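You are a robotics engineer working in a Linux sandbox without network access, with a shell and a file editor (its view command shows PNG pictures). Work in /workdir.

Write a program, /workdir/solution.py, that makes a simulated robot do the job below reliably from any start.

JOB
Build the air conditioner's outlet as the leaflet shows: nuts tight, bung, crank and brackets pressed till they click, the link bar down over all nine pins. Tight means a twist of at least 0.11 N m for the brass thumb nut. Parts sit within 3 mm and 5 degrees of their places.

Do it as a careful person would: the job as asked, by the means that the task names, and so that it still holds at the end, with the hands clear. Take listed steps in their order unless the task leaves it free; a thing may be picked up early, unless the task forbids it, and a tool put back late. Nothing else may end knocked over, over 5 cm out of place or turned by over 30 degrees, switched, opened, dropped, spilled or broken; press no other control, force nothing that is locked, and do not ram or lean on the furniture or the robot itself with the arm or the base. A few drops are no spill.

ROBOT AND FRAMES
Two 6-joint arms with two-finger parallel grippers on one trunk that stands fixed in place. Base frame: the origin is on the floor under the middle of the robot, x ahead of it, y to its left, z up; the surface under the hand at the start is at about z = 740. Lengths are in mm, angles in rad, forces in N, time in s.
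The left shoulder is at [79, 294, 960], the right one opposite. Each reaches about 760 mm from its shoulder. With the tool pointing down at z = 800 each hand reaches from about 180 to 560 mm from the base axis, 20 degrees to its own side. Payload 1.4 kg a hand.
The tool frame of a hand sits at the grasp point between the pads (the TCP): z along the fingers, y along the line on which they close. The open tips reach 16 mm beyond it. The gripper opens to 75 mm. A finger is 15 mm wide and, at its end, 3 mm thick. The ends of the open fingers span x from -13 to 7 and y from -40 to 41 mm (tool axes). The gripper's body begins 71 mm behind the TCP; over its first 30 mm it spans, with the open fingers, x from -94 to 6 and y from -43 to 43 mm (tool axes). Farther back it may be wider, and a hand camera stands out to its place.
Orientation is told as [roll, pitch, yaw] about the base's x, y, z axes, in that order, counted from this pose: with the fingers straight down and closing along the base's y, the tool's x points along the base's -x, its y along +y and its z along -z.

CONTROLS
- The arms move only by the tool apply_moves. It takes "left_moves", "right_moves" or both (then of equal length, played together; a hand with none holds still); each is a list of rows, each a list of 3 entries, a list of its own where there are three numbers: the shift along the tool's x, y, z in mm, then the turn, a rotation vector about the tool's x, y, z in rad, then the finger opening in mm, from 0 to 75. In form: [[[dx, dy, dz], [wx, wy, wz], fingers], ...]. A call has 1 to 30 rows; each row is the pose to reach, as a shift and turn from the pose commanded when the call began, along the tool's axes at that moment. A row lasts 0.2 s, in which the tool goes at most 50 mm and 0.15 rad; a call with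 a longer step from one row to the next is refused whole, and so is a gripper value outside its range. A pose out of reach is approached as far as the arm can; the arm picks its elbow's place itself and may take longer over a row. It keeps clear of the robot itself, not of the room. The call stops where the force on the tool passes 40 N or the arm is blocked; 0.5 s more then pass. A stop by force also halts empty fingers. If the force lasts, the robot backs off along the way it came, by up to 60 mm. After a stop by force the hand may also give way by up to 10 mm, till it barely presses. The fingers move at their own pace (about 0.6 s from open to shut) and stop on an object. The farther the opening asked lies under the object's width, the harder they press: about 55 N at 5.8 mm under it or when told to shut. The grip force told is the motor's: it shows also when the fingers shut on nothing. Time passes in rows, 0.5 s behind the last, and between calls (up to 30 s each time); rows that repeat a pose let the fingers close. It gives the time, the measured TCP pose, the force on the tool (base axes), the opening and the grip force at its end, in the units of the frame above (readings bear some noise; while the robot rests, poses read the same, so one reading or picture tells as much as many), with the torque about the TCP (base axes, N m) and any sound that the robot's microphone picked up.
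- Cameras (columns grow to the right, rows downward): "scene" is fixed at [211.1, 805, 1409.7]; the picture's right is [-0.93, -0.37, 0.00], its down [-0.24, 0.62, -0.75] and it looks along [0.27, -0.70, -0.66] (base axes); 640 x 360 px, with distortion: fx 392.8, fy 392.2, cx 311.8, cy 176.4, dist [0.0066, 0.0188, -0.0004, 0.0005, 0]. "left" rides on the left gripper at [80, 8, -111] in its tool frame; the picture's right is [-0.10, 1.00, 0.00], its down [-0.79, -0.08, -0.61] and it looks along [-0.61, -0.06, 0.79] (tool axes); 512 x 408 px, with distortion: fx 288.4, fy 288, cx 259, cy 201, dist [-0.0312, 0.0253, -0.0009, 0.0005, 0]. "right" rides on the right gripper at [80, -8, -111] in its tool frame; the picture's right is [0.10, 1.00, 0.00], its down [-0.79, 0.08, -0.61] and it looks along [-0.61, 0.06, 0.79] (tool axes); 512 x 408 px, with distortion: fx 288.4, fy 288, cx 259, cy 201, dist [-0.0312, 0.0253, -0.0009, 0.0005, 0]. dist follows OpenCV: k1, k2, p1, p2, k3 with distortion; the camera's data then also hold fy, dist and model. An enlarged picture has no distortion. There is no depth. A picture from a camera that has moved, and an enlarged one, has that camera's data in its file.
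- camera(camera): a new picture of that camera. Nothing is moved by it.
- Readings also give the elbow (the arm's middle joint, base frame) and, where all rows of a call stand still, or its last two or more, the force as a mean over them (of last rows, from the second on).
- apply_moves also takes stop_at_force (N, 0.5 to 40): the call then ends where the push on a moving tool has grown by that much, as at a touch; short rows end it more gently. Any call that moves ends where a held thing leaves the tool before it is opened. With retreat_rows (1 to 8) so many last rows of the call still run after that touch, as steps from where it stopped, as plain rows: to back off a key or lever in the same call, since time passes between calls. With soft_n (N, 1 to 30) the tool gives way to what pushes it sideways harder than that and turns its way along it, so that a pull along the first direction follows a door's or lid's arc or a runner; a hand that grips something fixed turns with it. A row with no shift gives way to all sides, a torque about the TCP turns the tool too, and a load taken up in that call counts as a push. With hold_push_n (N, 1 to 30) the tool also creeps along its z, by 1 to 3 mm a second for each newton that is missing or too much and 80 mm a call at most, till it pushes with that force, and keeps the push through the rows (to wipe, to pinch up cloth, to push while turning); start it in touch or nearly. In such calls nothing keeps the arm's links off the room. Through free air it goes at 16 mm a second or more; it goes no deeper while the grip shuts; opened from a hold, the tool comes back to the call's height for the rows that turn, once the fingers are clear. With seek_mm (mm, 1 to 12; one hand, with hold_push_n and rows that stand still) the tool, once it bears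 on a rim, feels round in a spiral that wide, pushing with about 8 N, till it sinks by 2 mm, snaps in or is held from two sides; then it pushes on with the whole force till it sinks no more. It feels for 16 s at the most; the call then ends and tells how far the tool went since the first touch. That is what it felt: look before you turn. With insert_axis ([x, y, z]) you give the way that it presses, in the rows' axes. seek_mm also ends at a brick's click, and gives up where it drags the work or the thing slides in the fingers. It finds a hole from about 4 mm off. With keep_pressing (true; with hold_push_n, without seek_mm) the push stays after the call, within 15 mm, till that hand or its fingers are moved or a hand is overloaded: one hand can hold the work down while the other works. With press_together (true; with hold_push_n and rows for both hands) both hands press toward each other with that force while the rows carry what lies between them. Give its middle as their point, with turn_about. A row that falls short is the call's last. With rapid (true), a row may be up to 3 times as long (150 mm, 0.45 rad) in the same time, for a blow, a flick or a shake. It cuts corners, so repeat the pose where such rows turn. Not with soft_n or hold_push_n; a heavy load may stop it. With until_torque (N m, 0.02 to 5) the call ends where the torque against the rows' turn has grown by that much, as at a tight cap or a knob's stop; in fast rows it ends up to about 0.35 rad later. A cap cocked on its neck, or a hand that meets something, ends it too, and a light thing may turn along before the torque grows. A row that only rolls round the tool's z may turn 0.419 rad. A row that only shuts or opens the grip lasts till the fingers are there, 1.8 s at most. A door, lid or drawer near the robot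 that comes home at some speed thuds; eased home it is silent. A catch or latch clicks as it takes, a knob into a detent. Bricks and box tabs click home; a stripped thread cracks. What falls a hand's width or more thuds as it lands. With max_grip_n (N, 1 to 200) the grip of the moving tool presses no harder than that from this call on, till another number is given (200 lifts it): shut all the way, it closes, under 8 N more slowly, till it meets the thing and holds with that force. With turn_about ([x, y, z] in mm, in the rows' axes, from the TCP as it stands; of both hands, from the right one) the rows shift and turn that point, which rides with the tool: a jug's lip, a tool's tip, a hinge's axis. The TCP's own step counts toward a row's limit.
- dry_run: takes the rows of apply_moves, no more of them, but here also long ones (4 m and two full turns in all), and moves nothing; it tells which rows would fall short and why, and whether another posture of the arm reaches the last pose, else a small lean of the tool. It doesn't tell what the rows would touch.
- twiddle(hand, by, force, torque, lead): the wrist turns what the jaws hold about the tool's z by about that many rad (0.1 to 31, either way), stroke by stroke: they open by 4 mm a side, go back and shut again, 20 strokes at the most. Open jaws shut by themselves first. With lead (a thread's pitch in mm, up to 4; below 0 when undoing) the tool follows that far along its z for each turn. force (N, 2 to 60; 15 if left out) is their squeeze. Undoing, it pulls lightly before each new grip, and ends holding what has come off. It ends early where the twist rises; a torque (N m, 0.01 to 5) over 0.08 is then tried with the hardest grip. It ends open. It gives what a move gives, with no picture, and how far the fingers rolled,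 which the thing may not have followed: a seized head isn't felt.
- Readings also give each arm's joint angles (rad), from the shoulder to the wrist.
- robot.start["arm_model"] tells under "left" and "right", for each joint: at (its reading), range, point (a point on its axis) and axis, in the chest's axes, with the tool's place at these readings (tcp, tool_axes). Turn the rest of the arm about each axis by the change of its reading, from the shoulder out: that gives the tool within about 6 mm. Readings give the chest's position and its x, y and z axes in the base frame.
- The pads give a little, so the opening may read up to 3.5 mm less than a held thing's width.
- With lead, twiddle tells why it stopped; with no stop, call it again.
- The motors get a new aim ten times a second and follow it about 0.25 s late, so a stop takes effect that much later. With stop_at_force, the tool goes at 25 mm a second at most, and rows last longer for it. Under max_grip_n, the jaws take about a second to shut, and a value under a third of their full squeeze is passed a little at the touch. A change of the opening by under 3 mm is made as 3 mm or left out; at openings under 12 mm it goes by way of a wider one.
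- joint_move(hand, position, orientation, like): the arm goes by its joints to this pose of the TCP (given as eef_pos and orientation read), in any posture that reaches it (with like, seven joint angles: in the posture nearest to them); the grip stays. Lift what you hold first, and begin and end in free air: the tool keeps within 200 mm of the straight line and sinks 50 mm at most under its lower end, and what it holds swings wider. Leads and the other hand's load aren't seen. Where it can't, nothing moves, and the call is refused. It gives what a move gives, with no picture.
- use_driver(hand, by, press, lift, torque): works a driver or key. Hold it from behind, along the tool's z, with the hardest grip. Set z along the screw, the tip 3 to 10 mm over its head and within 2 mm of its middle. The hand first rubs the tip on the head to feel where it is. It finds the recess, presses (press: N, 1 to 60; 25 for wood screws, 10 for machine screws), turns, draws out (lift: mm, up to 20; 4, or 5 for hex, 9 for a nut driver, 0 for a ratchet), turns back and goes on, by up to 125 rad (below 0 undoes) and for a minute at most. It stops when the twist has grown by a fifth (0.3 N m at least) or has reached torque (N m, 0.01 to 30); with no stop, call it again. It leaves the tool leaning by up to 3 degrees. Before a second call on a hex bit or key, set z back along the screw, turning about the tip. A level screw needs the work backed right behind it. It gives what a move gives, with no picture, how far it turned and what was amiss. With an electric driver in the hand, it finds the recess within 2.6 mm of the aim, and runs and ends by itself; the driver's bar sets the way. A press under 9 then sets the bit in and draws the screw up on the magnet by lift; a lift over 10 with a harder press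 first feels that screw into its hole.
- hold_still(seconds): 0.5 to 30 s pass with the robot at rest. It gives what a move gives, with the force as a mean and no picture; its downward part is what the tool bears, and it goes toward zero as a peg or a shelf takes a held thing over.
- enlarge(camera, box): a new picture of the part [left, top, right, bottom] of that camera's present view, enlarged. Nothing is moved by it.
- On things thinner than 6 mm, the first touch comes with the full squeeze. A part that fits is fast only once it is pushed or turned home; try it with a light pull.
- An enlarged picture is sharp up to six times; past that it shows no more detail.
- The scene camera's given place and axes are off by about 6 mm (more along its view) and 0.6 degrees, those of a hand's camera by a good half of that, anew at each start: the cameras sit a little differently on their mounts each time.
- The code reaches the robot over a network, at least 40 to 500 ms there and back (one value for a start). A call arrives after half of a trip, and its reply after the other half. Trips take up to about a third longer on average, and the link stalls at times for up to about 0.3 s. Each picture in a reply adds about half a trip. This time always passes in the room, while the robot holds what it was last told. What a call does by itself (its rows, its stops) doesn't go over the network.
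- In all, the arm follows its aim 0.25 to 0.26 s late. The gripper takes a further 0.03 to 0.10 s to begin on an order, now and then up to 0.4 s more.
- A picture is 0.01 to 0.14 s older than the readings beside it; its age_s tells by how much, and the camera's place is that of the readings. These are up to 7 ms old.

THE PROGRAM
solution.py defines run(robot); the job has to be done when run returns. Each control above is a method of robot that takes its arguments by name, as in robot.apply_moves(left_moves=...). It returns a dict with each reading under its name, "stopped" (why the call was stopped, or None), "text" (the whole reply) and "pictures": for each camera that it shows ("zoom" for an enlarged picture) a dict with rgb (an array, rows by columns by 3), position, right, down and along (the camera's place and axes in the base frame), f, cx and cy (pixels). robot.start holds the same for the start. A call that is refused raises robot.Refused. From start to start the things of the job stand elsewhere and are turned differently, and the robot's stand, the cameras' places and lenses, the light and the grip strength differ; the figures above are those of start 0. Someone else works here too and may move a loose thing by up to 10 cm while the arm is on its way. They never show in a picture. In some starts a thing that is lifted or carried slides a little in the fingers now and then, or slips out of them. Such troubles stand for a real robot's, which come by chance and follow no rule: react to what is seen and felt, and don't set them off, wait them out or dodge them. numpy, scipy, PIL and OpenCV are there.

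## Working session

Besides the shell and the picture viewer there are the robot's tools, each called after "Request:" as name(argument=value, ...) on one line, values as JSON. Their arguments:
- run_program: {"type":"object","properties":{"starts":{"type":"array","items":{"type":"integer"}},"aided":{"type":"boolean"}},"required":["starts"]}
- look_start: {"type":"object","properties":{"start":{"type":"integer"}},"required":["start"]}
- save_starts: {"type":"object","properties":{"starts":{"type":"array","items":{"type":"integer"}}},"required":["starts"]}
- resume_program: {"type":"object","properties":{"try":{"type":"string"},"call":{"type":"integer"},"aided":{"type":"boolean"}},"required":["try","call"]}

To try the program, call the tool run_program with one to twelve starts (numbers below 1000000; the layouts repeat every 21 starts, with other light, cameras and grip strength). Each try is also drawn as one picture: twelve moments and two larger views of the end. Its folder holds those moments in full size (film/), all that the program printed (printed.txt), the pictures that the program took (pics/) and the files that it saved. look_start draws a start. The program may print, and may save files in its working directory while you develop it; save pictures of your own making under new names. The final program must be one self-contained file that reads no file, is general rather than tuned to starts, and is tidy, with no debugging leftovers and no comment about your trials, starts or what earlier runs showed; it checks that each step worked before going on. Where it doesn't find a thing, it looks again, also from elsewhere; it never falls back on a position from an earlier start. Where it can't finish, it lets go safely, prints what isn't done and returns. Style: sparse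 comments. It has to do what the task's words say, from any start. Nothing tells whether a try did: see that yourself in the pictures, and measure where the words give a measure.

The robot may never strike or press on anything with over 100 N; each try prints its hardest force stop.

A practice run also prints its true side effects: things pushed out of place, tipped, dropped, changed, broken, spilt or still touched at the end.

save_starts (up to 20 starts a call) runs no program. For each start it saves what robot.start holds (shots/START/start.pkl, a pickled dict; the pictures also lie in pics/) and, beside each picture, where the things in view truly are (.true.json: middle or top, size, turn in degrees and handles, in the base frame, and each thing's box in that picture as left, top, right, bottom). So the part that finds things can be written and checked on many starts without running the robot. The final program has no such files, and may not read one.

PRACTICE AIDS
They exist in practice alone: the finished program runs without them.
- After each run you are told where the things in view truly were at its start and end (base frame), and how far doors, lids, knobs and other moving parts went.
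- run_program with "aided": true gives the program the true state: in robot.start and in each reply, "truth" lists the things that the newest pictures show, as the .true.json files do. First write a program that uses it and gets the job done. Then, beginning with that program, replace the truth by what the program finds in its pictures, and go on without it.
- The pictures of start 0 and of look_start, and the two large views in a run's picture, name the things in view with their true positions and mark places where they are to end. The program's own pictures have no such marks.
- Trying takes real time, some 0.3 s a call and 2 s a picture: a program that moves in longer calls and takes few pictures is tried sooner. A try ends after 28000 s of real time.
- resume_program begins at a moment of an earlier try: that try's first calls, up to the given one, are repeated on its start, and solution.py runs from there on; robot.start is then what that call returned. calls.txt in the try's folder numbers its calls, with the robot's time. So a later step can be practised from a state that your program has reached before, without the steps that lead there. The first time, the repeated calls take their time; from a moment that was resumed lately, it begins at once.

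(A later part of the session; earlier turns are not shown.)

```bash
cd /workdir; sed -n 268,295p src/plan.py; echo ------; sed -n 1,330p src/job.py
```

```text
                    for T, need in zip(ends, np.clip(-room(ends), 0, 150)))
        best = None
        for back, out in ((0, 0), (0.1, 0), (0, 0.25), (0.2, 0), (0.1, 0.45), (0.35, 0), (0.3, 0.45), (0.5, 0)):
            across = within(np.linspace(up[-1], down[-1], 24) - vec(0, back, out, -out / 2, 0, 0))
            read = np.array([forward(hand, q) for q in across])
            true = read @ np.array([self.belief.error(hand, q) for q in across])
            worst = min(room(true).min() + 8, self.body.room(read, widest, least=2).min())
            if slack(across).min() > -0.01 and (best is None or worst > best[0]):
                best = worst, list(across[[0, -1]]) * bool(back + out)
                if worst > 0:
                    break
        return up[1:] + (best[1] if best else []) + down[::-1]

    def vantages(self, hand, p, wide):
        """Tool poses from which the camera has a free view of p, each from another side, the best first."""
        relief, eye = self.relief(), self.belief.mount(hand)[:3, 3]
        rows = [(aimed(p, yaw, pitch) @ pose(-vec(*spot)), cost + abs(pitch - 15) / 40)
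                for spot, cost in (((15, 0, 70), 1.5 * wide), ((20, 0, 130), 0.7), ((60, 0, 200), 1.8 - wide))
                for yaw in range(-180, 180, 20) for pitch in range(-20, 61, 10)]
        Ts, cost = map(np.array, zip(*rows))
        q = self.postures(hand, Ts)
        cost += 0.25 * np.abs(q[:, 5]) + 8 * np.maximum(0.2 - slack(q), 0)
        ok = slack(q) > 0.08
        ok[ok] = relief.room(Ts[ok], 75, 3) > 0
        ok[ok] = self.allowed(hand, Ts[ok], 85)
        rays = Ts[:, :3, :3] @ eye + Ts[:, :3, 3] - p
        cost += 2 * (relief.over(p + rays[:, None] * np.linspace(0.2, 1, 25)[:, None], 3) < -22)
        chosen = []
------


# ---------------------------------------------------------------- the job

PARKED = ((220, 500, 990), 30)
FINGER_VIEWS = (((420, 100, 900), -10, 10), ((400, 200, 900), -30, 10), ((440, 40, 900), -20, 20))
SURVEY = (((400, 150, 980), -10, 10), ((480, 40, 1000), -50, 20, 20), ((450, 250, 1000), -60, 10, 10),
          ((400, 170, 990), -80, -10, 10), ((310, 240, 990), -40), ((215, 200, 980), -90),
          ((420, 440, 1010), -80, -20, 10), ((460, 390, 990), 110, -10, -10), ((370, 320, 980), 120, 0, -10),
          ((215, 330, 980), 90))
SNAP_TRAVEL = {BUNG: 4.5, CRANK: 3.0, BRACKET: 3.0}
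# Where a hole is sought, along and across the camera's line of sight, which the pictures tell least about.
NUDGES = ((0, 0), (0, 0), (-2.2, 0), (1.8, 0), (-4.4, 0), (0, 1.3), (0, -1.3), (3.8, 0), (-1, 0))
# Sideways shift and rise, counted from the rim, of a part that feels for its hole.
SPIRAL = ([((0.5 + i / 18) * circle(1, 6)[i % 6], 0.5 - i / 8) for i in range(24)] +
          [(np.zeros(2), z) for z in (-3, -3.7, -4.4, -5, -5.1, -5)])
# A nut is drawn up to this twist, in turns of so many degrees, once it is no higher than this over its seat.
TIGHT, WRENCHES, SNUG_AT = 0.18, (11, 16, 24), 1.8
AXES = np.vstack([np.eye(3), -np.eye(3)])


class Trouble(Exception):
    """Something didn't go as it was meant to."""


def mirrored(hand, p, yaw, pitch=0, roll=0):
    s = SIDE[hand]
    return aimed((p[0], p[1] * s, p[2]), yaw * s, pitch, roll * s)


def surroundings(kind, T, margin):
    box = np.stack(np.meshgrid(*zip(kind.low - margin, kind.high + margin)), -1).reshape(-1, 3)
    return apply(T, box)


def misfit(kind, T, goal):
    """How far the part's foot lies beside its goal and over it, each at worst."""
    foot = level(oblong(kind.low[0], kind.high[0], kind.low[1], kind.high[1]) * (1 if kind in (BAR, LOUVRE) else 0.5), 0)
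    d = apply(T, foot) - apply(goal, foot)
    return np.hypot(d[:, 0], d[:, 1]).max(), d[:, 2].max()


def in_place(kind, T, seat):
    d = inv(seat) @ T
    yaw = wrap(heading(d) / DEG, kind.turn) if kind.turn else 0
    beside, over = misfit(kind, d, rot_z(heading(d) - yaw * DEG))
    if kind is LOUVRE:
        # Once it is down between the brackets' prongs, it can be off only lengthwise.
        return abs(d[0, 3]) < 2.7 and beside < 8 and over < 7
    return beside < 2.7 and over < 2.5 + LEFT_AT[NUT] * (kind is NUT) and abs(yaw) < 4 and tilt(d) < 4.5 * DEG


class Job:
    def __init__(self, robot):
        self.belief = Belief(robot.start)
        self.scene = Scene(self.belief)
        self.planner, self.refused = Planner(self.scene), robot.Refused
        self.arms = {hand: Arm(robot, hand, self.belief) for hand in SIDE}
        self.lost, self.searches = collections.defaultdict(list), -1
        self.busy = sorted(SIDE, key=lambda hand: abs(self.arms[hand].read[1, 3]))

    # ------------------------------------------------------------ getting about

    def use(self, hand):
        """That arm, with the other one out of its way."""
        for other in [h for h in self.busy if h != hand]:
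            self.travel(self.arms[other], mirrored(other, *PARKED), 75)
            self.busy.remove(other)
        self.busy = [hand] * (hand is not None)
        return self.arms.get(hand)

    def travel(self, arm, T, opening=None):
        for _ in range(3):
            way = self.planner.way(arm, T, opening or 0)
            if arm.swing(way[:-1]) and arm.swing(way[-1:], 4, opening):
                return arm.trim()
            if arm.held:
                self.check_load(arm)
        raise Trouble('the arm was stopped on its way')

    def go(self, arm, T, step, stir=0, **how):
        if not arm.line(T, step, stir, **how):
            if arm.held:
                self.check_load(arm)
            raise Trouble('the arm was stopped')

    def hover(self, arm, T, step=6, **how):
        self.go(arm, T, step, 6, **how)
        if arm.force[2] < 4:
            arm.trim()

    def hit(self, arm, T):
        """Brings the tool to T, and rather a little too low than too high."""
        lower = 0.0
        for _ in range(4):
            miss = (arm.pose() - T)[:3, 3]
            if np.hypot(*miss[:2]) < 0.9 and -1.5 < miss[2] < 0.4 + lower / 2:
                return
            lower = np.clip(lower + 0.6 * miss[2], 0, 1.5)
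            self.go(arm, raised(T, -lower), 2, 5)

    # ------------------------------------------------------------ looking

    def calibrate(self, arm):
        for view in FINGER_VIEWS:
            self.travel(arm, mirrored(arm.hand, *view), 75)
            views = [arm.look()] + [arm.look(apply(arm.pose(), [(0, y, 4)]), 4) for y in (-38, 38)]
            if self.belief.match_fingers(arm.hand, views):
                return
        raise Trouble('the fingers do not show in their camera')

    def survey(self, first=False):
        views = []
        for hand in sorted(SIDE, key=lambda h: h not in self.busy):
            arm = self.use(hand)
            if first:
                self.calibrate(arm)
            for view in SURVEY:
                self.travel(arm, mirrored(hand, *view), 75)
                views.append(arm.look())
        self.scene.study(views)
        if self.scene.base is None:
            raise Trouble('the base was not found')

    def approach(self, hand, p, which=0, wide=False):
        """Brings a camera, if it can be that hand's, close to p; which tells from which side."""
        options = []
        for hand in sorted(SIDE, key=lambda h: h != hand):
            if len(options) <= which:
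                options += [(hand, T) for T in self.planner.vantages(hand, p, wide)]
        if not options:
            raise Trouble('no camera gets near enough')
        hand, T = options[which % len(options)]
        arm = self.use(hand)
        self.travel(arm, T, 75)
        return arm

    def spot(self, view, board, slip=None, but=None):
        """Whether the board shows in the picture; where the louvre hides the base, the link bar stands in for it."""
        good = False
        if board.kind is BASE and any(t.held or t.seat is not None for t in self.scene.all(LOUVRE)):
            for bar in [t for t in self.scene.all(BAR) if t.seat is not None and t is not but]:
                self.belief.put(bar, board.T @ bar.seat, (0.7, 0.5, 0.5, 1, 0.2, 0.15), board.T, board)
                good = self.scene.see(view, bar, 0.7).good
                self.belief.forget(bar)
        return self.scene.see(view, board, 0.6, None if good else slip).good or good

    def sight(self, arm, board):
        """Makes sure of where the base or a block lies; says whether it shows from here, about where it was."""
        self.belief.loosen(board, (1.5, 1.5, 0, 0, 0, 0.5))
        if self.spot(arm.look(), board, (8, 8, 0, 0, 0, 3)):
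            return True
        for view in SURVEY[:4]:
            self.travel(arm, mirrored(arm.hand, *view))
            view = arm.look()
            if self.scene.see(view, board, 0.8, (8, 8, 0, 0, 0, 3)).good:
                break
            if self.scene.find_large(board.kind, [view], 0.6) and self.scene.see(view, board, 0.65).good:
                break
        return False

    def inspect(self, thing, hand):
        """Makes sure where and how a loose part lies; what isn't plain must be borne out from another side."""
        kind, guessed = thing.kind, False
        for which in range(4 if kind in SMALL else 2):
            arm = self.approach(hand, thing.middle(), which)
            view = arm.look()
            self.scene.review(view)
            if thing not in self.scene.things:
                break
            if kind in SMALL:
                view = arm.look(thing.middle() + (kind.radius + 18) * AXES, 4)
            if thing.lodged or kind not in SMALL:
                self.belief.loosen(thing, (2, 2, 0.2, 0.3, 0.3, 4) if kind in SMALL else (4, 4, 1, 0.5, 0.3, 1))
            if (thing.lodged or kind not in SMALL or guessed) and self.scene.see(view, thing, 0.62 if guessed else 0.7).good:
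                return
            guessed = kind in SMALL and self.scene.examine(view, thing)
            if guessed and (thing.worth > 1.25 or which == 3):
                return
        self.scene.mistaken.append((kind, thing.middle()))
        self.scene.forget(thing)
        raise Trouble('the %s is not where it seemed to be' % kind.name)

    def search(self, kind):
        """Looks for a missing part, first around where one was lost."""
        for p in self.lost[kind][::-1][:2] * 2:
            if self.scene.missing(kind):
                self.searches += 1
                view = self.approach(nearest_hand(p), p, self.searches % 4, True).look()
                self.scene.review(view)
                if kind in SMALL:
                    self.scene.find_small([view], True)
                else:
                    any(self.scene.find_large(kind, [view], 0.7, fallen) for fallen in (None, 6, 28, 62))
        if not self.scene.loose(kind):
            self.survey()

    def check_load(self, arm, view=None, touched=True):
        """Sees how the part sits in the fingers now; it turns far only where it has touched something."""
        thing = arm.held
        if arm.dropped or arm.width < arm.grip_width / 2:
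            self.belief.reframe(thing, arm.hand, arm.q, arm.pose(), False)
            self.scene.forget(thing)
            arm.held = None
            arm.line(raised(arm.pose(), 30), 8, 2)
            raise Trouble('the %s has slipped out of the fingers' % thing.kind.name)
        view = view or arm.look(surroundings(thing.kind, arm.pose() @ thing.T, 8))
        self.belief.loosen(thing, (0.15, 0.05, 0.15, 0.1, 0.4, 0.1), np.zeros(3))
        return self.scene.see(view, thing, 0.5, (3, 0.3, 3, 1, 8 if touched else 3, 1))

    def read_seat(self, arm, thing, guess):
        """Where the part sits on the base as this camera sees it, or None if it doesn't show there."""
        base, kind = self.scene.base, thing.kind
        view = arm.look(surroundings(kind, base.T @ guess, 16), 4)
        self.spot(view, base, but=thing)
        spread = (1.5, 1.5, 3, 1.5, 1.5, 4 if kind.turn else 0.1) if kind in SMALL else (1.5, 1.5, 3, 2, 0.8, 0.4)
        self.belief.put(thing, base.T @ guess, spread, base.T, base)
        found = self.scene.see(view, thing, 0.6, (0, 0, 0, 0, 0, 20) if kind in (VANE, CRANK) else None)
        return inv(base.T) @ thing.T if found.good else None

    def measure(self, hand, thing, guess, seat):
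        """The part's pose on the base; a doubtful one is looked at again from elsewhere."""
        sits = None
        for which in range(-1, 3):
            p = apply(self.scene.base.T @ guess, thing.kind.middle)
            if which >= 0 or hand in self.busy and self.arms[hand].sees(p):
                arm = self.arms[hand] if which < 0 else self.approach(hand, p, which)
                seen = self.read_seat(arm, thing, guess) if self.sight(arm, self.scene.base) else None
                if seen is not None and (sits is not None or in_place(thing.kind, seen, seat)):
                    return seen
                sits = sits if seen is None else seen
        return sits

    # ------------------------------------------------------------ picking and placing

    def pick(self, arm, thing, leg):
        kind, grip = thing.kind, thing.T @ leg.G
        opening = self.planner.opening(thing, grip, leg.first_clear)
        clear = apply(thing.T, kind.shape.corners)[:, 2].max() - apply(grip, CLOUD)[:, 2].min() + 5
        self.travel(arm, raised(grip, clear + 25), min(leg.width + 40, 75))
        for rise in (clear, 0):
            found = self.scene.see(arm.look(surroundings(kind, thing.T, 15), 4), thing, 0.45)
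            if found.shown and not found.good:
                raise Trouble('the %s does not lie as it did' % kind.name)
            if rise:
                self.hover(arm, raised(thing.T @ leg.G, rise), 12, opening=opening)
        self.go(arm, thing.T @ leg.G, 5, 6)
        self.scene.see(arm.look(surroundings(kind, thing.T, 8)), thing)
        self.hit(arm, thing.T @ leg.G)
        self.belief.reframe(thing, arm.hand, arm.q, arm.pose(), True)
        arm.held, arm.dropped, thing.lodged = thing, False, False
        arm.fingers(0, max_grip_n=200)
        arm.grip_width = arm.width
        centre = apply(thing.T, leg.centre)
        thing.T = shift(y=-centre[1]) @ thing.T
        self.belief.loosen(thing, (0.4, 0.2, 0.4, 1, 2, 1.5), centre)
        if not -3.6 < arm.width - leg.width < 1.5 or arm.width < 0.7:
            self.release(arm, max(leg.first_clear, arm.width))
            raise Trouble('the fingers did not close on the %s' % kind.name)
        start = arm.pose()
        self.go(arm, raised(start, 14), 3.5)
        self.go(arm, raised(start, 40), 13, 2)
        found = self.check_load(arm)
        if found.amount > 25 and found.score < 0.25:
            self.go(arm, raised(start, 14), 13)
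            arm.line(start, 3.5, 2)
            self.release(arm, leg.first_clear)
            raise Trouble('the %s has turned in the fingers' % kind.name)

    def release(self, arm, clear):
        thing, T = arm.held, arm.pose()
        self.belief.reframe(thing, arm.hand, arm.q, T, False)
        self.belief.loosen(thing, (1, 1, 2, 2, 2, 2 * bool(thing.kind.turn)))
        arm.held = None
        arm.fingers(self.planner.opening(thing, T, clear), 2)
        arm.line(raised(T, 35), 7, 2)

    def watch(self, arm, anchor, goal, touched=False):
        """One picture of the held part together with where it is to go."""
        thing = arm.held
        view = arm.look(np.vstack([surroundings(thing.kind, T, 14) for T in (arm.pose() @ thing.T, goal)]), 3.5)
        if anchor:
            self.spot(view, anchor)
        self.check_load(arm, view, touched)

    def place(self, arm, site, onto):
        """Lowers the held part onto the site, or into it."""
        thing, kind, entry = arm.held, arm.held.kind, site.entry
        seated = site.anchor is self.scene.base
        clicks = seated and kind in CLICKING
        last = SNAP_TRAVEL[kind] if clicks else LEFT_AT[kind] - 0.7 if seated else 0.3
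        nudge = np.zeros(2)

        def goal(rise=0.0, aside=0.0):
            return shift(*nudge + aside) @ self.planner.world(site) @ shift(z=rise) @ onto

        def aim(*how):
            return goal(*how) @ inv(thing.T)

        def offset():
            return misfit(kind, arm.pose() @ thing.T, goal())

        def depth():
            with self.belief.trial():
                self.belief.loosen(site.anchor, (2, 2, 3, 1, 1, 1), goal()[:3, 3])
                self.watch(arm, site.anchor, goal(), True)
                beside, over = offset()
            return entry - over, beside

        def arrive():
            for _ in range(2):
                if not self.planner.possible(arm, aim(last)):
                    raise Trouble('the %s does not get to its place as it is held' % kind.name)
                self.travel(arm, raised(aim(), entry + 25))
                if not site.anchor or self.sight(arm, site.anchor):
                    return
            raise Trouble('the %s does not lie as it did' % site.anchor.kind.name)

        arrive()
        self.watch(arm, site.anchor, goal())
        if not entry:
            self.hover(arm, raised(aim(), 8), 8)
            self.watch(arm, site.anchor, goal())
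            return arm.line(raised(aim(), -0.7), 1.5, 3)
        misses = presses = 0
        while misses < len(NUDGES) and presses < 3 and self.planner.possible(arm, aim(last)):
            ray = unit((goal() - aim() @ self.belief.mount(arm.hand))[:2, 3])
            nudge = NUDGES[misses] @ vec(ray, (-ray[1], ray[0]))
            for _ in range(3):
                command = arm.aim(aim(entry + 3))
```

```bash
cd /workdir; sed -n 330,660p src/job.py
```

```text
                command = arm.aim(aim(entry + 3))
                self.hover(arm, aim(entry + 3))
                self.watch(arm, site.anchor, goal(), misses + presses > 0)
                if gap(command, arm.aim(aim(entry + 3)))[0] < 1.5 and offset()[0] < 2:
                    break
            if misses + presses:
                arm.play([arm.aim(aim(entry + rise, aside)) for aside, rise in SPIRAL])
            dip = 5 if kind in SMALL else 8
            arm.line(aim(entry - dip), 1.5, 3)
            sunk, beside = depth()
            inside = sunk > 3 or clicks and kind is BUNG and sunk > 0.3 and beside < 2.5
            if not inside and sunk > 1.2:
                arm.line(aim(entry - dip - 2.5), 1.5, 3)
                inside = depth()[0] > max(3.5, sunk + 1.2)
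            if inside:
                arm.line(aim(last), 2, 3)
                thing.fast = clicks and arm.press((arm.pose() @ thing.T)[:3, 3], 35, SNAP_TRAVEL[kind] + 1)
                if thing.fast or not clicks:
                    return
            misses, presses = misses + (not inside), presses + bool(inside)
            self.go(arm, aim(entry + 6), 3)
            self.hover(arm, arm.spun(aim(entry + 12), 0.006), 3)
            if not self.sight(arm, site.anchor):
                arrive()
        raise Trouble('the %s does not go in' % kind.name)

    def leave(self, arm, leg):
        thing, site = arm.held, leg.site
        self.place(arm, site, leg.onto)
        self.release(arm, leg.last_clear)
        thing.lodged = site.entry > 0
        if thing.lodged:
            T = self.planner.world(site)
            self.belief.put(thing, T @ leg.onto, (0.5, 0.5, 0.4, 0.4, 0.4, 2), T, site.anchor)

    def put_down(self, arm, leg, home, spare_seats):
        """Leaves the held part in a safe place, or else on what lies under it."""
        for refuge in self.planner.refuges(arm, leg, home, spare_seats):
            with contextlib.suppress(Trouble):
                return self.leave(arm, refuge)
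            if not arm.held:
                return
        relief, T = self.planner.relief(), arm.pose()
        height = min(relief.over(apply(T @ arm.held.T, arm.held.kind.shape.points), 0), relief.room(T[None], arm.width)[0])
        arm.line(raised(T, -max(height, 0)), 4, 3)
        self.release(arm, leg.first_clear)

    def carry(self, thing, leg, spare_seats):
        """One pick and place."""
        arm, home = self.use(leg.hand), self.planner.home(thing)
        try:
            self.pick(arm, thing, leg)
            arm.clicked = False
            self.leave(arm, leg)
        except Trouble:
            self.planner.shun(leg)
            if arm.held:
                self.put_down(arm, leg, home, spare_seats)
            raise

    def drag(self, thing, moves):
        """Presses the shut fingertips on the thing and draws it over the table, if there is a way to."""
        plan = self.planner.pull(thing, moves)
        if plan is None:
            return False
        hand, T, move = plan
        arm, touch = self.use(hand), inv(thing.T) @ T
        arm.fingers(0)
        self.travel(arm, raised(T, 25))
        self.scene.see(arm.look(surroundings(thing.kind, thing.T, 15), 4), thing)
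        self.hover(arm, raised(thing.T @ touch, 3))
        T = raised(thing.T @ touch, -6)
        if arm.line(T, 2, 3):
            arm.line(pose(move) @ T, 3, 4)
        arm.line(raised(arm.pose(), 30), 5, 2)
        self.belief.put(thing, pose(move) @ thing.T, (8, 8, 0.2, 0.05, 0.05, 4))
        thing.lodged = False
        return True

    def slide(self, far):
        """Takes hold of the base and slides it that much nearer, if there is a way to."""
        base, plan = self.scene.base, self.planner.haul(far)
        if plan is None:
            return False
        hand, G, width = plan
        arm, opening = self.use(hand), self.planner.opening(base, base.T @ G, width)
        arm.fingers(opening)
        self.travel(arm, raised(base.T @ G, 45))
        for rise in (18, 0):
            if not self.sight(arm, base):
                raise Trouble('the base does not lie as it did')
            self.hover(arm, raised(base.T @ G, rise))
        self.hit(arm, base.T @ G)
        arm.fingers(0, max_grip_n=200)
        goal = T = shift(-far) @ base.T @ G
        for _ in range(3 * (abs(arm.width - width) < 4)):
            if not arm.line(T, 3, 4) or gap(goal, arm.pose())[0] < 2.5:
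                break
            T = shift(*np.clip(goal - arm.pose(), -8, 8)[:2, 3]) @ T
        if abs(arm.width - width) < 4:
            self.belief.put(base, shift(*(arm.pose() - base.T @ G)[:2, 3]) @ base.T, (5, 5, 0.2, 0.05, 0.05, 3))
        arm.line(arm.pose(), 3, 3)
        arm.fingers(opening, 2)
        arm.line(raised(arm.pose(), 45), 6, 2)
        self.sight(arm, base)
        for other in self.scene.all(RACK) + self.scene.loose(BAR) + self.scene.loose(LOUVRE):
            self.scene.forget(other)
        self.survey()
        return True

    def make_room(self):
        """The base is best moved while it is still bare."""
        for spare in (32, 0, 0, 0):
            try:
                far = self.planner.late_shortfall(spare)
                if not far or not self.slide(far + 8):
                    return
            except Trouble as trouble:
                print('again:', trouble)

    def bring_near(self, thing, goal):
        """Where no grip serves, draws the base nearer, or else the part."""
        far = self.planner.shortfall(thing, goal)
        return self.slide(far + 8) if far else self.drag(thing, self.planner.shifts(thing))

    # ------------------------------------------------------------ nuts

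    def tighten(self, nut, seat):
        """Runs the nut down in light strokes, then draws it tight."""
        base = self.scene.base
        plan = self.planner.stroke(nut, apply(base.T @ seat, (0, 0, NUT_GRIP)))
        if plan is None:
            raise Trouble('there is no room to turn the nut')
        hand, pitch, pad, first, last = plan
        arm, height = self.use(hand), (nut.seat - seat)[2, 3]

        def stud():
            return (base.T @ seat)[:2, 3]

        def grip(yaw, at, lower=0.0):
            return aimed((*at, TABLE + seat[2, 3] + height + NUT_GRIP - lower), yaw, pitch) @ pose(-pad)

        def sweep(a, b, step):
            return np.linspace(a, b, math.ceil(abs(a - b) / step) + 1)[1:]

        def sight():
            nonlocal height
            if not self.sight(arm, base):
                raise Trouble('the base does not lie as it did')
            sits = self.read_seat(arm, nut, raised(seat, height))
            self.belief.forget(nut)
            if sits is not None:
                height = (sits - seat)[2, 3]
            nut.seat = raised(seat, height)

        def let_go():
            arm.fingers(NUT_OPENING, 2)
            arm.line(raised(arm.pose(), 30), 8, 2)

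        def seize(around):
            """Shuts the fingers lightly on the nut; they come down anew unless they are around it already."""
            for _ in range(3):
                if not around:
                    self.travel(arm, raised(grip(first, stud()), 25), NUT_OPENING)
                    sight()
                self.hover(arm, grip(first, stud()), 5)
                sight()
                if gap(arm.pose(), grip(first, stud()))[0] < 5:
                    self.hit(arm, grip(first, stud()))
                    if arm.fingers(0, max_grip_n=20) and 16.3 < arm.width < 20.5:
                        return
                let_go()
                around = False
            raise Trouble('the fingers did not close on the nut')

        def swung(since):
            return abs(wrap(heading(base.T) - since)) > 2.5 * DEG

        def wrench(yaws, at):
            """Turns on with the hardest grip, leaning on the nut to hold the base; says whether the twist has risen enough."""
            def leaning(yaw, push):
                q = joints(hand, arm.aim(grip(yaw, at)))
                return forward(hand, q + push * arm.leverage(q, vec(*at, TABLE + seat[2, 3])) * self.belief.flex(hand))

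            before = heading(base.T)
            arm.fingers(0, max_grip_n=200)
            arm.play([leaning(yaws[0], push) for push in (3, 6, 9, 11, 12, 13, 14)])
            arm.play([leaning(yaw, 14) for yaw in yaws], until_torque=TIGHT)
            tight = 'torque grew' in arm.reply['text'] or arm.reply[hand + '_ft_torque'][2] > 1.5 * TIGHT
            let_go()
            self.sight(arm, base)
            return tight or swung(before)

        at, drift, facing, spans = None, np.zeros(2), heading(base.T), []
        for _ in range(int(3600 / (first - last)) + 8):
            seize(at is not None)
            if at is not None:
                # A stroke that dragged the base is steered the other way next time; one that swung it met a snug nut.
                drift = np.clip(drift + 0.6 * (stud() - at), -3, 3)
                spans = spans or list(WRENCHES) * bool(swung(facing) and height < SNUG_AT)
            at, facing, now = stud(), heading(base.T), first
            if not spans:
                free = arm.play([arm.aim(grip(yaw, at - drift * (first - yaw) / (first - last), (first - yaw) / 360))
                                 for yaw in sweep(first, last, 7)], until_torque=TIGHT / 2)
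                now = first - wrap(first - heading(arm.pose() @ DOWN) / DEG - 90, 360) - 90
                height -= (first - now) / 360
                spans = list(WRENCHES) * bool(not free and height < SNUG_AT)
            if spans and (now == first or now - spans[0] > last):
                nut.fast, at = wrench(sweep(now + 1.5, max(now - spans.pop(0), last), 1.5), at), None
                if nut.fast:
                    return
            else:
                arm.fingers(NUT_OPENING)
                arm.play([arm.aim(grip(yaw, stud())) for yaw in sweep(now, first, 7.5)])
        raise Trouble('the nut does not come tight')

    # ------------------------------------------------------------ steps

    def occupant(self, task):
        return next((t for t in self.scene.all(task.kind) if t.seat is not None and gap(t.seat, task.seat)[0] < 12), None)

    def done(self, task):
        thing = self.occupant(task)
        return thing is not None and (thing.fast or task.kind not in CLICKING + (NUT,))

    def target(self, task):
        """The task's seat; the crank's follows the motor, which has some play on its studs."""
        motor = self.occupant(TASKS[1])
        if task.kind is CRANK and motor:
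            self.settle(nearest_hand(motor.middle()), motor, motor.seat, motor.seat)
            return shift(*motor.seat[:2, 3], task.seat[2, 3])
        return task.seat

    def settle(self, hand, thing, guess, seat):
        """Measures a part on the base, and counts it as fitted or as loose."""
        thing.seat = guess
        sits = self.measure(hand, thing, guess, seat)
        held_fast = thing.fast or thing.kind is MOTOR and any(nut.fast for nut in self.scene.all(NUT))
        if not held_fast and (sits is None or not in_place(thing.kind, sits, seat)):
            thing.seat, thing.lodged = None, sits is not None
            self.belief.put(thing, self.scene.base.T @ (guess if sits is None else sits), (1, 1, 1, 1, 1, 2), on=self.scene.base)
            raise Trouble('the %s does not sit in its place' % thing.kind.name)
        thing.seat = guess if sits is None else sits
        self.belief.forget(thing)

    def choose(self, kind, goal):
        """The loose part to take next, and a hand to look at it: one that lies on the base or will be hidden behind it goes first."""
        options = []
        for thing in self.scene.loose(kind):
            leg = self.planner.leg(thing, goal, detours=False)
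            far = gap(thing.T, self.planner.world(goal))[0]
            in_way = any(t.kind is BASE and inside > -10 for t, inside in self.scene.beneath(thing.middle()))
            p, base = thing.middle(), self.scene.base.T
            behind = p[0] > base[0, 3] and abs(apply(inv(base), p)[0]) < BASE.high[0]
            hand = leg.hand if leg else nearest_hand(p)
            options.append(((leg.cost if leg else 50) + far / 500 - 200 * in_way - 100 * behind, thing, hand))
        return min(options, key=lambda o: o[0])[1:]

    def fit(self, task):
        kind, thing, troubles = task.kind, None, 0
        goal = Site(self.target(task), self.scene.base, task.entry, 0)
        spare = [t.seat for t in TASKS if t.kind is kind and t is not task and not self.occupant(t)]
        self.planner.shunned.clear()
        for _ in range(24):
            try:
                if kind is NUT and self.occupant(task):
                    self.tighten(self.occupant(task), task.seat)
                if self.done(task) or troubles > 8:
                    break
                if thing not in self.scene.things:
                    self.search(kind)
                    if not self.scene.loose(kind):
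                        raise Trouble('no %s is to be seen' % kind.name)
                    thing, hand = self.choose(kind, goal)
                self.inspect(thing, hand)
                leg = self.planner.leg(thing, goal, spare)
                if leg is None and self.bring_near(thing, goal):
                    continue
                leg = leg or self.planner.leg(thing, goal, spare, give=6.0)
                if leg is None:
                    raise Trouble('no grip reaches the %s and its place' % kind.name)
                hand = leg.hand
                self.carry(thing, leg, spare)
                if leg.site is goal:
                    self.settle(hand, thing, raised(goal.T @ leg.onto, LEFT_AT[NUT] * (kind is NUT)), task.seat)
            except Trouble as trouble:
                print('again:', trouble)
                troubles += 1
                if thing and thing not in self.scene.things:
                    self.lost[kind].append(vec(*thing.middle()[:2], TABLE))
                    thing = None
        if not self.done(task):
            raise Trouble('the %s could not be fitted' % kind.name)

    def recheck(self, kind):
        """Parts that only stand in their holes may have been turned or lifted since; says whether all still sit."""
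        tasks = [t for t in TASKS if t.kind is kind]
        for task in tasks:
            thing = self.occupant(task)
            try:
                self.settle(self.busy[0], thing, thing.seat, task.seat)
            except Trouble as trouble:
                print('again:', trouble)
        return all(map(self.done, tasks))

    def assemble(self):
        """Takes the steps that are open; says whether the earlier ones have held."""
        for task in [t for t in TASKS if not self.done(t)]:
            if task.kind is BAR and not self.recheck(VANE):
                return False
            self.fit(task)
        return self.recheck(BAR)

    def run(self):
        try:
            self.use(None)
            self.survey(True)
            self.make_room()
            any(self.assemble() for _ in range(6))
        except (Trouble, self.refused) as trouble:
            print('stopped:', trouble)
        for task in TASKS:
            if not self.done(task):
                print('not done:', task.kind.name)
        self.use(None)


def run(robot):
    Job(robot).run()
```

```bash
cd /workdir; cat src/parts.py; cat src/arm.py
```

```text
# ---------------------------------------------------------------- what the things look like

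ACROSS = rot_z(math.pi / 2) @ rot_x(math.pi / 2)
RAIL_Y, RAIL_TOP = 13.0, 15.0
VANE_X = [-185.0 + 40 * i for i in range(8)]
STUD_X = (132.0, 184.0)
MOTOR_X = 158.0
DRAIN = (-20.0, 42.0)
SOCKETS = ((-195.0, -39.0), (195.0, -39.0))
MOTOR_HOLE = (45.0, 0.0)
BAR_HOLES = [-171.5 + 40 * i for i in range(8)] + [171.5]
VANE_NESTS = [(x, y) for x in (-120, -40, 40, 120) for y in (-22, 22)]


def base_shape():
    solids = [block(-205, 205, -63, 63.3, 3.9, 4.2), block(-205, 111.9, 2, 24, 4.2, RAIL_TOP),
              block(-205, 111.7, 60.2, 63.35, 4.2, 22.4), rod(9.1, 4.2, 13.1, DRAIN)]
    holes = [level(circle(4.3, 16, (x, RAIL_Y)), RAIL_TOP) for x in VANE_X] + [level(circle(5.2, 20, DRAIN), 13.1)]
    for x, y in SOCKETS:
        solids.append(block(x - 9, x + 9, y - 15.9, y + 15.9, 4.2, 15, 2))
        holes.append(level(oblong(x - 4.3, x + 4.3, y - 10.3, y + 10.3), 15))
    for x in STUD_X:
        solids += [rod(5.9, 4.2, 22, (x, RAIL_Y)), turned([(2.55, 22), (2.55, 37), (2.0, 37.9)], (x, RAIL_Y))]
    return Shape(solids, holes, 2.5)


def vane_shape():
    blade = np.array([[21.3, 12.1], [21.3, 55.6], [1.9, 55.6], [-22.8, 43.7], [-24.85, 39.5], [-24.85, 19.2],
                      [-19.9, 12.1]])
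    return Shape([turned([(2.7, 0), (3.88, 1.3), (3.88, 9.85)]), rod(9, 9.85, 11.85), moved(ACROSS, slab(blade, -1.24, 1.24)),
                  rod(4.6, 52.4, 55.8, (0, 17)), turned([(2.18, 55.8), (2.18, 64.1), (0.5, 67)], (0, 17))], step=1.2)


def crank_shape():
    return Shape([rod(6.5, 0, 35), block(-4.7, 4.7, 0, 21.6, 29.2, 34.99, 4),
                  turned([(2.2, 35), (2.2, 43), (0.6, 46)], (0, 17))], step=1)


def bracket_shape():
    tenon = [level(oblong(d - 4, 4 - d, d - 10, 10 - d), z) for d, z in ((1.35, 0), (0, 1.3), (0, 10.25))]
    prongs = [[level(oblong(d - 5.9, 5.9 - d, y + d - 4.8, y + 4.8 - d), z) for d, z in ((0, 22.2), (0, 32.9), (2.1, 35))]
              for y in (10.2, -10.2)]
    return Shape([tenon, block(-5.9, 5.9, -15, 15, 10.25, 22.2)] + prongs, step=1)


def motor_shape():
    round_end, square_end = oblong(-33, 33, -7, 7, 6), oblong(-33, 33, -7, 7, 3.5)
    plate = np.vstack([round_end[:5], square_end[5:15], round_end[15:]])
    return Shape([turned([(13.3, 0), (14.1, 1.1), (14.1, 19.4)]), slab(plate, 19.0, 19.4),
                  turned([(2.41, 19.4), (2.41, 30.6), (1.9, 31.1)])],
                 [level(circle(3.17, 16, (x, 0)), 19.4) for x in (-26, 26)], step=1)


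def bung_shape():
    return Shape([turned([(3.9, 0), (4.95, 1.1), (4.95, 7.5)]), turned([(8.5, 7.5), (8.5, 17.6), (7.5, 18.6)])], step=1)


def nut_shape():
    return Shape([rod(6.3, 0, 4.75), turned([(9.92, 4.75), (9.92, 13.05), (9.2, 14)])], [level(circle(2.8, 16), 14)], step=1)


def bar_shape():
    blocks = [block(x - 11.7, x + 11.7, -6.9, 6.9, 4.9, 10.6) for x in (-111.5, -31.5, 48.5)]
    return Shape([block(-180, 180, -7, 7, 0, 4.9, 3.5)] + blocks,
                 [level(circle(2.93, 16, (x, 0)), 4.9) for x in BAR_HOLES])


def louvre_shape():
    y = np.linspace(1, -1, 9)
    section = np.vstack([np.column_stack([21 * y, 1.1 + 7.5 * (1 - y * y)]), [[-21, 0], [21, 0]]])
    return Shape([moved(ACROSS, slab(section, -186, 186)), block(186, 203, -5, 5, 0, 6), block(-203, -186, -5, 5, 0, 6)])


def rack_shape():
    return Shape([block(-150, 150, -62, 62, 0, 7.5)] + [block(x - 2.5, x + 2.5, -60, 60, 7.5, 18) for x in (-120, 120)],
                 step=4)


def vane_block_shape():
    return Shape([block(-150, 150, -45, 45, 0, 15)], [level(circle(4.4, 16, p), 15) for p in VANE_NESTS], step=3)


def parts_block_shape():
    holes = [circle(5.5, 16, (-115, 25)), circle(14.8, 24, MOTOR_HOLE)]
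    holes += [oblong(104.5, 125.5, y - 4.5, y + 4.5) for y in (-25, 25)]
    return Shape([block(-150, 150, -52, 52, 0, 15, 2.5), rod(2.4, 15, 25, (-115, -25))],
                 [level(h, 15) for h in holes], step=3, well=level(holes[1], 15))


def finger_solids(opening):
    """Each finger as tip, middle and root, in the tool's axes."""
    solids = []
    for side in (1, -1):
        def ring(z, x0, x1, y0, y1):
            return level(oblong(x0, x1, *sorted(side * (opening / 2 + 0.14 + y) for y in (y0, y1))), z)
        knee, middle = ring(-11.4, -26.2, 6.8, 0, 7.5), ring(-33, -49.1, 7.3, 2.6, 16)
        solids += [[knee, ring(15, -6.3, 7, 0, 2.7), ring(16, -3.1, 5.6, 0, 2.4)], [middle, knee],
                   [ring(-54, -84, 7.5, 4, 25), middle]]
    return solids


def gripper_solids(opening):
    reach = max(opening / 2 + 28, 44)
    return finger_solids(opening) + [block(-96, 8, -reach, reach, -72, -52), block(-96, 8, -46, 46, -92, -72)]


def leaflet_shape():
    return Shape([moved(rot_x(-29 * DEG), block(-210, 210, 0, 1, 0, 297))], step=8)


BEAM = Shape([block(-80, 165, y, y + 43, 793, 853) for y in range(-430, 430, 43)], step=500)
MAT, DARK, PALE, WOOD, BRASS, ORANGE, RED, BLUE = range(1, 9)


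class Kind:
    """A sort of thing. ups are the directions in it that can point up when it is at rest, propped those that
    can while it leans on something, turn is the angle after which it looks the same (0: round), and blur and
    scale_blur tell how far one picture's fit may be off (mm and degrees; share of the distance)."""

    def __init__(self, name, shape, colour, count=1, ups=((0, 0, 1),), turn=360, dark=0, propped=(),
                 blur=(0.1, 0.1, 0.1, 0.7, 0.7, 0.5), scale_blur=0.006):
        self.name, self.shape, self.colour, self.count, self.turn = name, shape, colour, count, turn
        self.blur, self.scale_blur, self.dark = vec(*blur), scale_blur, dark
        self.low, self.high = shape.corners.min(0), shape.corners.max(0)
        self.middle, self.radius = (self.low + self.high) / 2, np.linalg.norm(self.high - self.low) / 2
        self.rests = [self.rest(up) for up in ups]
        self.leanings = [self.set_down(turn(a * DEG) @ pose(R=rest[:3, :3]))
                         for rest in self.rests for turn in (rot_x, rot_y) for a in (-25, 25)]
        self.leanings += [self.rest(up) for up in propped]

    def rest(self, up):
        return self.set_down(pose(R=Rotation.align_vectors([UP], [unit(vec(*up))])[0].as_matrix()))

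    def set_down(self, R):
        """The pose with that turn in which it rests over the origin."""
        return shift(*-apply(R, self.middle)[:2], -apply(R, self.shape.corners)[:, 2].min()) @ R


LARGE = dict(blur=(0.12, 0.12, 0.12, 0.06, 0.06, 0.03), scale_blur=0.001)
LONG = dict(blur=(0.1, 0.1, 0.1, 0.15, 0.15, 0.03), scale_blur=0.001)
ROUGH = dict(blur=(0.5, 0.5, 0.5, 0.2, 0.2, 0.2))
ANY_WAY = ((0, 0, 1), (1, 0, 0), (0, 0, -1))
BASE = Kind('base', base_shape(), PALE, **LARGE)
LEAFLET = Kind('leaflet', leaflet_shape(), PALE, blur=(3, 3, 3, 1, 1, 1), scale_blur=0.02)
RACK = Kind('rack', rack_shape(), WOOD, turn=180, **ROUGH)
VANE_BLOCK = Kind('vane block', vane_block_shape(), WOOD, turn=180, blur=(0.2, 0.2, 0.2, 0.1, 0.1, 0.1), scale_blur=0.003)
PARTS_BLOCK = Kind('parts block', parts_block_shape(), WOOD, **ROUGH)
BAR = Kind('link bar', bar_shape(), BLUE, **LONG)
LOUVRE = Kind('louvre', louvre_shape(), PALE, turn=180, **LONG)
BUNG = Kind('bung', bung_shape(), RED, ups=ANY_WAY + ((0.88, 0, 0.48),), turn=0)
MOTOR = Kind('motor', motor_shape(), PALE)
NUT = Kind('nut', nut_shape(), BRASS, 2, ANY_WAY + ((0.8, 0, 0.6),), turn=0)
CRANK = Kind('crank', crank_shape(), ORANGE,
             ups=[(0, 0, 1)] + [(math.sin(a * DEG), math.cos(a * DEG), 0) for a in (96, -96, 60, -60, 30, -30, 0)] +
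             [(0, -0.89, 0.46), (0, 0.42, -0.89)])
VANE = Kind('vane', vane_shape(), DARK, 8, ((0, 0, 1), (0.98, 0.13, -0.15), (-0.98, 0.13, -0.15)), dark=1,
            propped=[(x, y, 0) for x in (-0.6, 0, 0.6) for y in (-1, 1)])
BRACKET = Kind('bracket', bracket_shape(), PALE, 2, ANY_WAY + ((0, 1, 0),), turn=180)
SMALL = (BUNG, NUT, CRANK, BRACKET, MOTOR, VANE)
CLICKING = (BUNG, CRANK, BRACKET)
KINDS = SMALL + (BASE, LEAFLET, RACK, VANE_BLOCK, PARTS_BLOCK, BAR, LOUVRE)
BOARDS = {BASE: 4.2, RACK: 7.5, VANE_BLOCK: 15.0, PARTS_BLOCK: 15.0}
# Places in a board at which parts rest at another height: x, y, radius and that height.
HOLLOWS = {BASE: [(x, RAIL_Y, 12, RAIL_TOP) for x in VANE_X] + [(x, RAIL_Y, 6, 28.3) for x in STUD_X] +
                 [(MOTOR_X, RAIL_Y, 12, 28.0), (*DRAIN, 5, 9.5)] + [(x, y, 10, 7.5) for x, y in SOCKETS],
           VANE_BLOCK: [(x, y, 6, 5.0) for x, y in VANE_NESTS],
           PARTS_BLOCK: [(-115, 25, 7, 7.5), (*MOTOR_HOLE, 15, 4.0), (115, 25, 10, 4.7), (115, -25, 10, 4.7)]}


class Thing:
    def __init__(self, kind, T=None, seat=None):
        self.kind, self.T, self.seat, self.worth = kind, T, seat, 0.0
        self.held = self.lodged = self.fast = False

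    def middle(self):
        return apply(self.T, self.kind.middle)


# The leaflet's steps: the part, its places on the base, and how far it goes in from the first touch.
STEPS = ((BUNG, [shift(*DRAIN, 5.6)], 7.5),
         (MOTOR, [shift(MOTOR_X, RAIL_Y, 3.9)], 15.8),
         (NUT, [shift(x, RAIL_Y, 23.3) for x in STUD_X], 14.6),
         (CRANK, [shift(MOTOR_X, RAIL_Y, 25.6)], 9.3),
         (VANE, [shift(x, RAIL_Y, 5) for x in VANE_X[3::-1]], 10.0),
         (VANE, [shift(x, RAIL_Y, 5) for x in VANE_X[:3:-1]], 10.0),
         (BAR, [shift(-13.5, RAIL_Y + 17, 60.8)], 11.2),
         (BRACKET, [shift(x, y, 4.7) for x, y in SOCKETS], 10.3),
         (LOUVRE, [shift(0, SOCKETS[0][1], 26.9)], 12.8))
Task = collections.namedtuple('Task', 'kind seat entry')
TASKS = [Task(kind, seat, entry) for kind, seats, entry in STEPS for seat in seats]


# ---------------------------------------------------------------- one arm

STIFFNESS = vec(300, 420, 380, 14, 13, 10.2)
SCATTER = np.diag((vec(0.6, 0.6, 0.9, 0.25, 0.25, 0.25) * MM_DEG) ** 2)
PLAY, NEAR_ENOUGH = 0.0025, 0.0007


class Arm:
    """Moves one hand to true poses and takes its pictures.

    The first joint has play: read and sent tell where its link stands, and its motor is led by that much."""

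    def __init__(self, robot, hand, belief):
        self.robot, self.hand, self.belief = robot, hand, belief
        self.clicked = self.dropped = False
        self.link = read_joints(hand, robot.start)[0]
        self.note(robot.start)
        self.sent, self.lead, self.doubt = self.read, self.ahead, 2 * SCATTER
        self.opening = 75.0
        self.held = None

    def note(self, reply):
        self.reply = reply
        self.clicked |= 'snap' in reply['text']
        self.dropped |= 'left the tool' in reply['text']
        read, self.q = read_pose(self.hand, reply), read_joints(self.hand, reply)
        motor = joints(self.hand, read)[0]
        self.q[0] = self.link = np.clip(self.link, motor - PLAY, motor + PLAY)
        self.ahead = motor - self.link
        self.read = self.spun(read, -self.ahead)
        self.width = reply[self.hand + '_opening']
        self.force = vec(*reply[self.hand + '_force'])

    def spun(self, T, angle):
        return about(root(self.hand), vec(0, 0, 0, 0, 0, angle)) @ T

    def pose(self):
        return self.read @ self.belief.error(self.hand, self.q)

    def aim(self, T):
        """The pose to command so that the hand truly comes to T."""
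        q = self.q
        for _ in range(4):
            R = T @ inv(self.belief.error(self.hand, q))
            q = joints(self.hand, R)
        return forward(self.hand, q)

    def play(self, poses, opening=None, **how):
        """Commands these poses, a row each; says whether the hand got through them."""
        if opening is not None:
            self.opening = float(min(max(opening, 0), 75))
        poses = [T for A, B in zip([self.sent] + poses, poses) for T in between(A, B, 45, 0.14)]
        for chunk in (poses[i:i + 30] for i in range(0, len(poses), 30)):
            origin, steps, link = self.spun(self.sent, self.lead), [], self.link
            self.lead = 0.0
            for T, turn in zip(chunk, joints(self.hand, np.array(chunk))[:, 0]):
                if abs(turn - link) > NEAR_ENOUGH:
                    if (turn - link) * self.lead < 0:
                        self.link = link
                    self.lead, link = math.copysign(PLAY, turn - link), turn
                steps.append(log(inv(origin) @ self.spun(T, self.lead)))
            for a, b in zip(steps, steps[1:]):
                turn = np.linalg.norm(b[3:])
                if turn > 2 and a[3:] @ b[3:] < 0:
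                    b[3:] *= 1 - 2 * math.pi / turn
            rows = [[s[:3].tolist(), s[3:].tolist(), self.opening] for s in steps]
            self.note(self.robot.apply_moves(**{self.hand + '_moves': rows}, **how))
            if self.reply['stopped'] or 'out of reach' in self.reply['text']:
                self.sent, self.lead, self.doubt = self.read, self.ahead, 4 * SCATTER
                return not self.reply['stopped'] and gap(self.read, chunk[-1])[0] < 3
            J = carried(np.eye(3), self.sent[:3, 3], chunk[-1][:3, 3])
            self.sent, self.doubt = chunk[-1], J @ self.doubt @ J.T + 0.02 * SCATTER
        return True

    def trim(self):
        """Rows count from the last command, which isn't told; a hand at rest in free air shows it."""
        read = self.spun(self.read, self.ahead - self.lead)
        miss = np.concatenate([(read - self.sent)[:3, 3], log(read @ inv(self.sent))[3:]])
        if miss @ np.linalg.solve(self.doubt + SCATTER, miss) > 50:
            self.doubt = self.doubt + np.outer(miss, miss)
        gain = self.doubt @ np.linalg.inv(self.doubt + SCATTER)
        self.sent = about(self.sent[:3, 3], gain @ miss) @ self.sent
        self.doubt = self.doubt - gain @ self.doubt

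    def stir(self, T, rows):
        """Rows that barely move: the motors close in on their aim only while it changes."""
        return [raised(T, 0.1 * (i % 2)) for i in range(rows, 0, -1)][1:] + [T] if rows else []

    def line(self, T, step=25.0, stir=0, opening=None, **how):
        B = self.aim(T)
        return self.play(between(self.sent, B, step, step / 150) + self.stir(B, stir), opening, **how)

    def swing(self, qs, stir=0, opening=None):
        """Goes by the joints through the postures qs."""
        poses, qa = [], joints(self.hand, self.sent)
        for qb in qs:
            far, turn = np.max([gap(forward(self.hand, qa + (qb - qa) * t), forward(self.hand, qa + (qb - qa) * (t + 0.1)))
                                for t in np.arange(10) / 10], 0)
            n = int(max(far / 4.0, turn / 0.0135)) + 1
            poses += [forward(self.hand, qa + (qb - qa) * (i + 1) / n) for i in range(n)]
            qa = qb
        return not poses or self.play(poses + self.stir(poses[-1], stir), opening)

    def fingers(self, opening, rows=1, **how):
        return self.play([self.sent] * rows, opening, **how)

    def leverage(self, q, point):
        """The joints' torques for a push of one newton straight down at the point."""
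        _, points, axes = joint_lines(self.hand, q)
        return -np.cross(axes, point - points)[:, 2] / 1000

    def press(self, point, most, travel):
        """Pushes straight down at the point, ever harder, till a snap is heard. Joints and links give
        way aslant, so each joint is led on by as much as it will yield."""
        rest, flex = self.sent, self.belief.flex(self.hand)
        torque = self.leverage(joints(self.hand, rest), point)
        local = apply(inv(self.pose()), point)
        drive, sunk, push = 0.0, 0.0, max(self.force[2], 0)

        def lean(wanted):
            nonlocal drive, push
            drive += 0.6 * (wanted - push)
            ok = self.swing([joints(self.hand, raised(rest, -sunk)) + torque * (drive / STIFFNESS + wanted * flex)])
            push = max(self.force[2], 0)
            return ok

        for _ in range(30):
            if self.clicked or push > most or not lean(min(push + 6, most + 2)):
                break
            true = forward(self.hand, joints(self.hand, self.read) - torque * push * flex)
            sunk = np.clip(apply(rest, local)[2] - apply(true, local)[2], 0, travel)
        if not self.reply['stopped']:
            for _ in range(6):
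                if push > 3.5:
                    lean(max(push - 15, 0) * 0.8)
        return self.clicked

    def sees(self, p):
        local = apply(inv(self.pose() @ self.belief.mount(self.hand)), p)
        return 60 < local[2] < 260 and (np.abs(local[:2]) < vec(0.65, 0.5) * local[2]).all()

    def look(self, points=None, most=5.0):
        """A picture; with points, one enlarged as far as they all stay in it."""
        zoom = 1.0
        if points is not None:
            local = apply(inv(self.pose() @ self.belief.mount(self.hand)), points)
            uv = np.clip(local[:, :2] / np.maximum(local[:, 2:], 20) * self.lens[0] + self.lens[1], 0, self.lens[2])
            zoom = min(most, (self.lens[2] / (np.ptp(uv, axis=0) + 1)).min())
        if zoom < 1.25:
            picture = self.robot.camera(camera=self.hand)['pictures'][self.hand]
        else:
            half = self.lens[2] / 2 / zoom
            middle = np.clip((uv.min(0) + uv.max(0)) / 2, half, self.lens[2] - half)
            box = np.concatenate([middle - half, middle + half]).tolist()
            picture = self.robot.enlarge(camera=self.hand, box=box)['pictures']['zoom']
        view = View(picture, self.belief.mount(self.hand))
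        view.hand, view.q, view.read, view.opening, view.load = self.hand, self.q, self.read, self.width, self.held
        view.blocked = silhouette(gripper_solids(self.width), view, np.eye(4), 2 + zoom)
        self.belief.move_to(self.hand, self.q)
        view.T = self.belief.camera(view)
        return view

    @property
    def lens(self):
        picture = self.robot.start['pictures'][self.hand]
        return picture['f'], vec(picture['cx'], picture['cy']), vec(*picture['rgb'].shape[1::-1])
```

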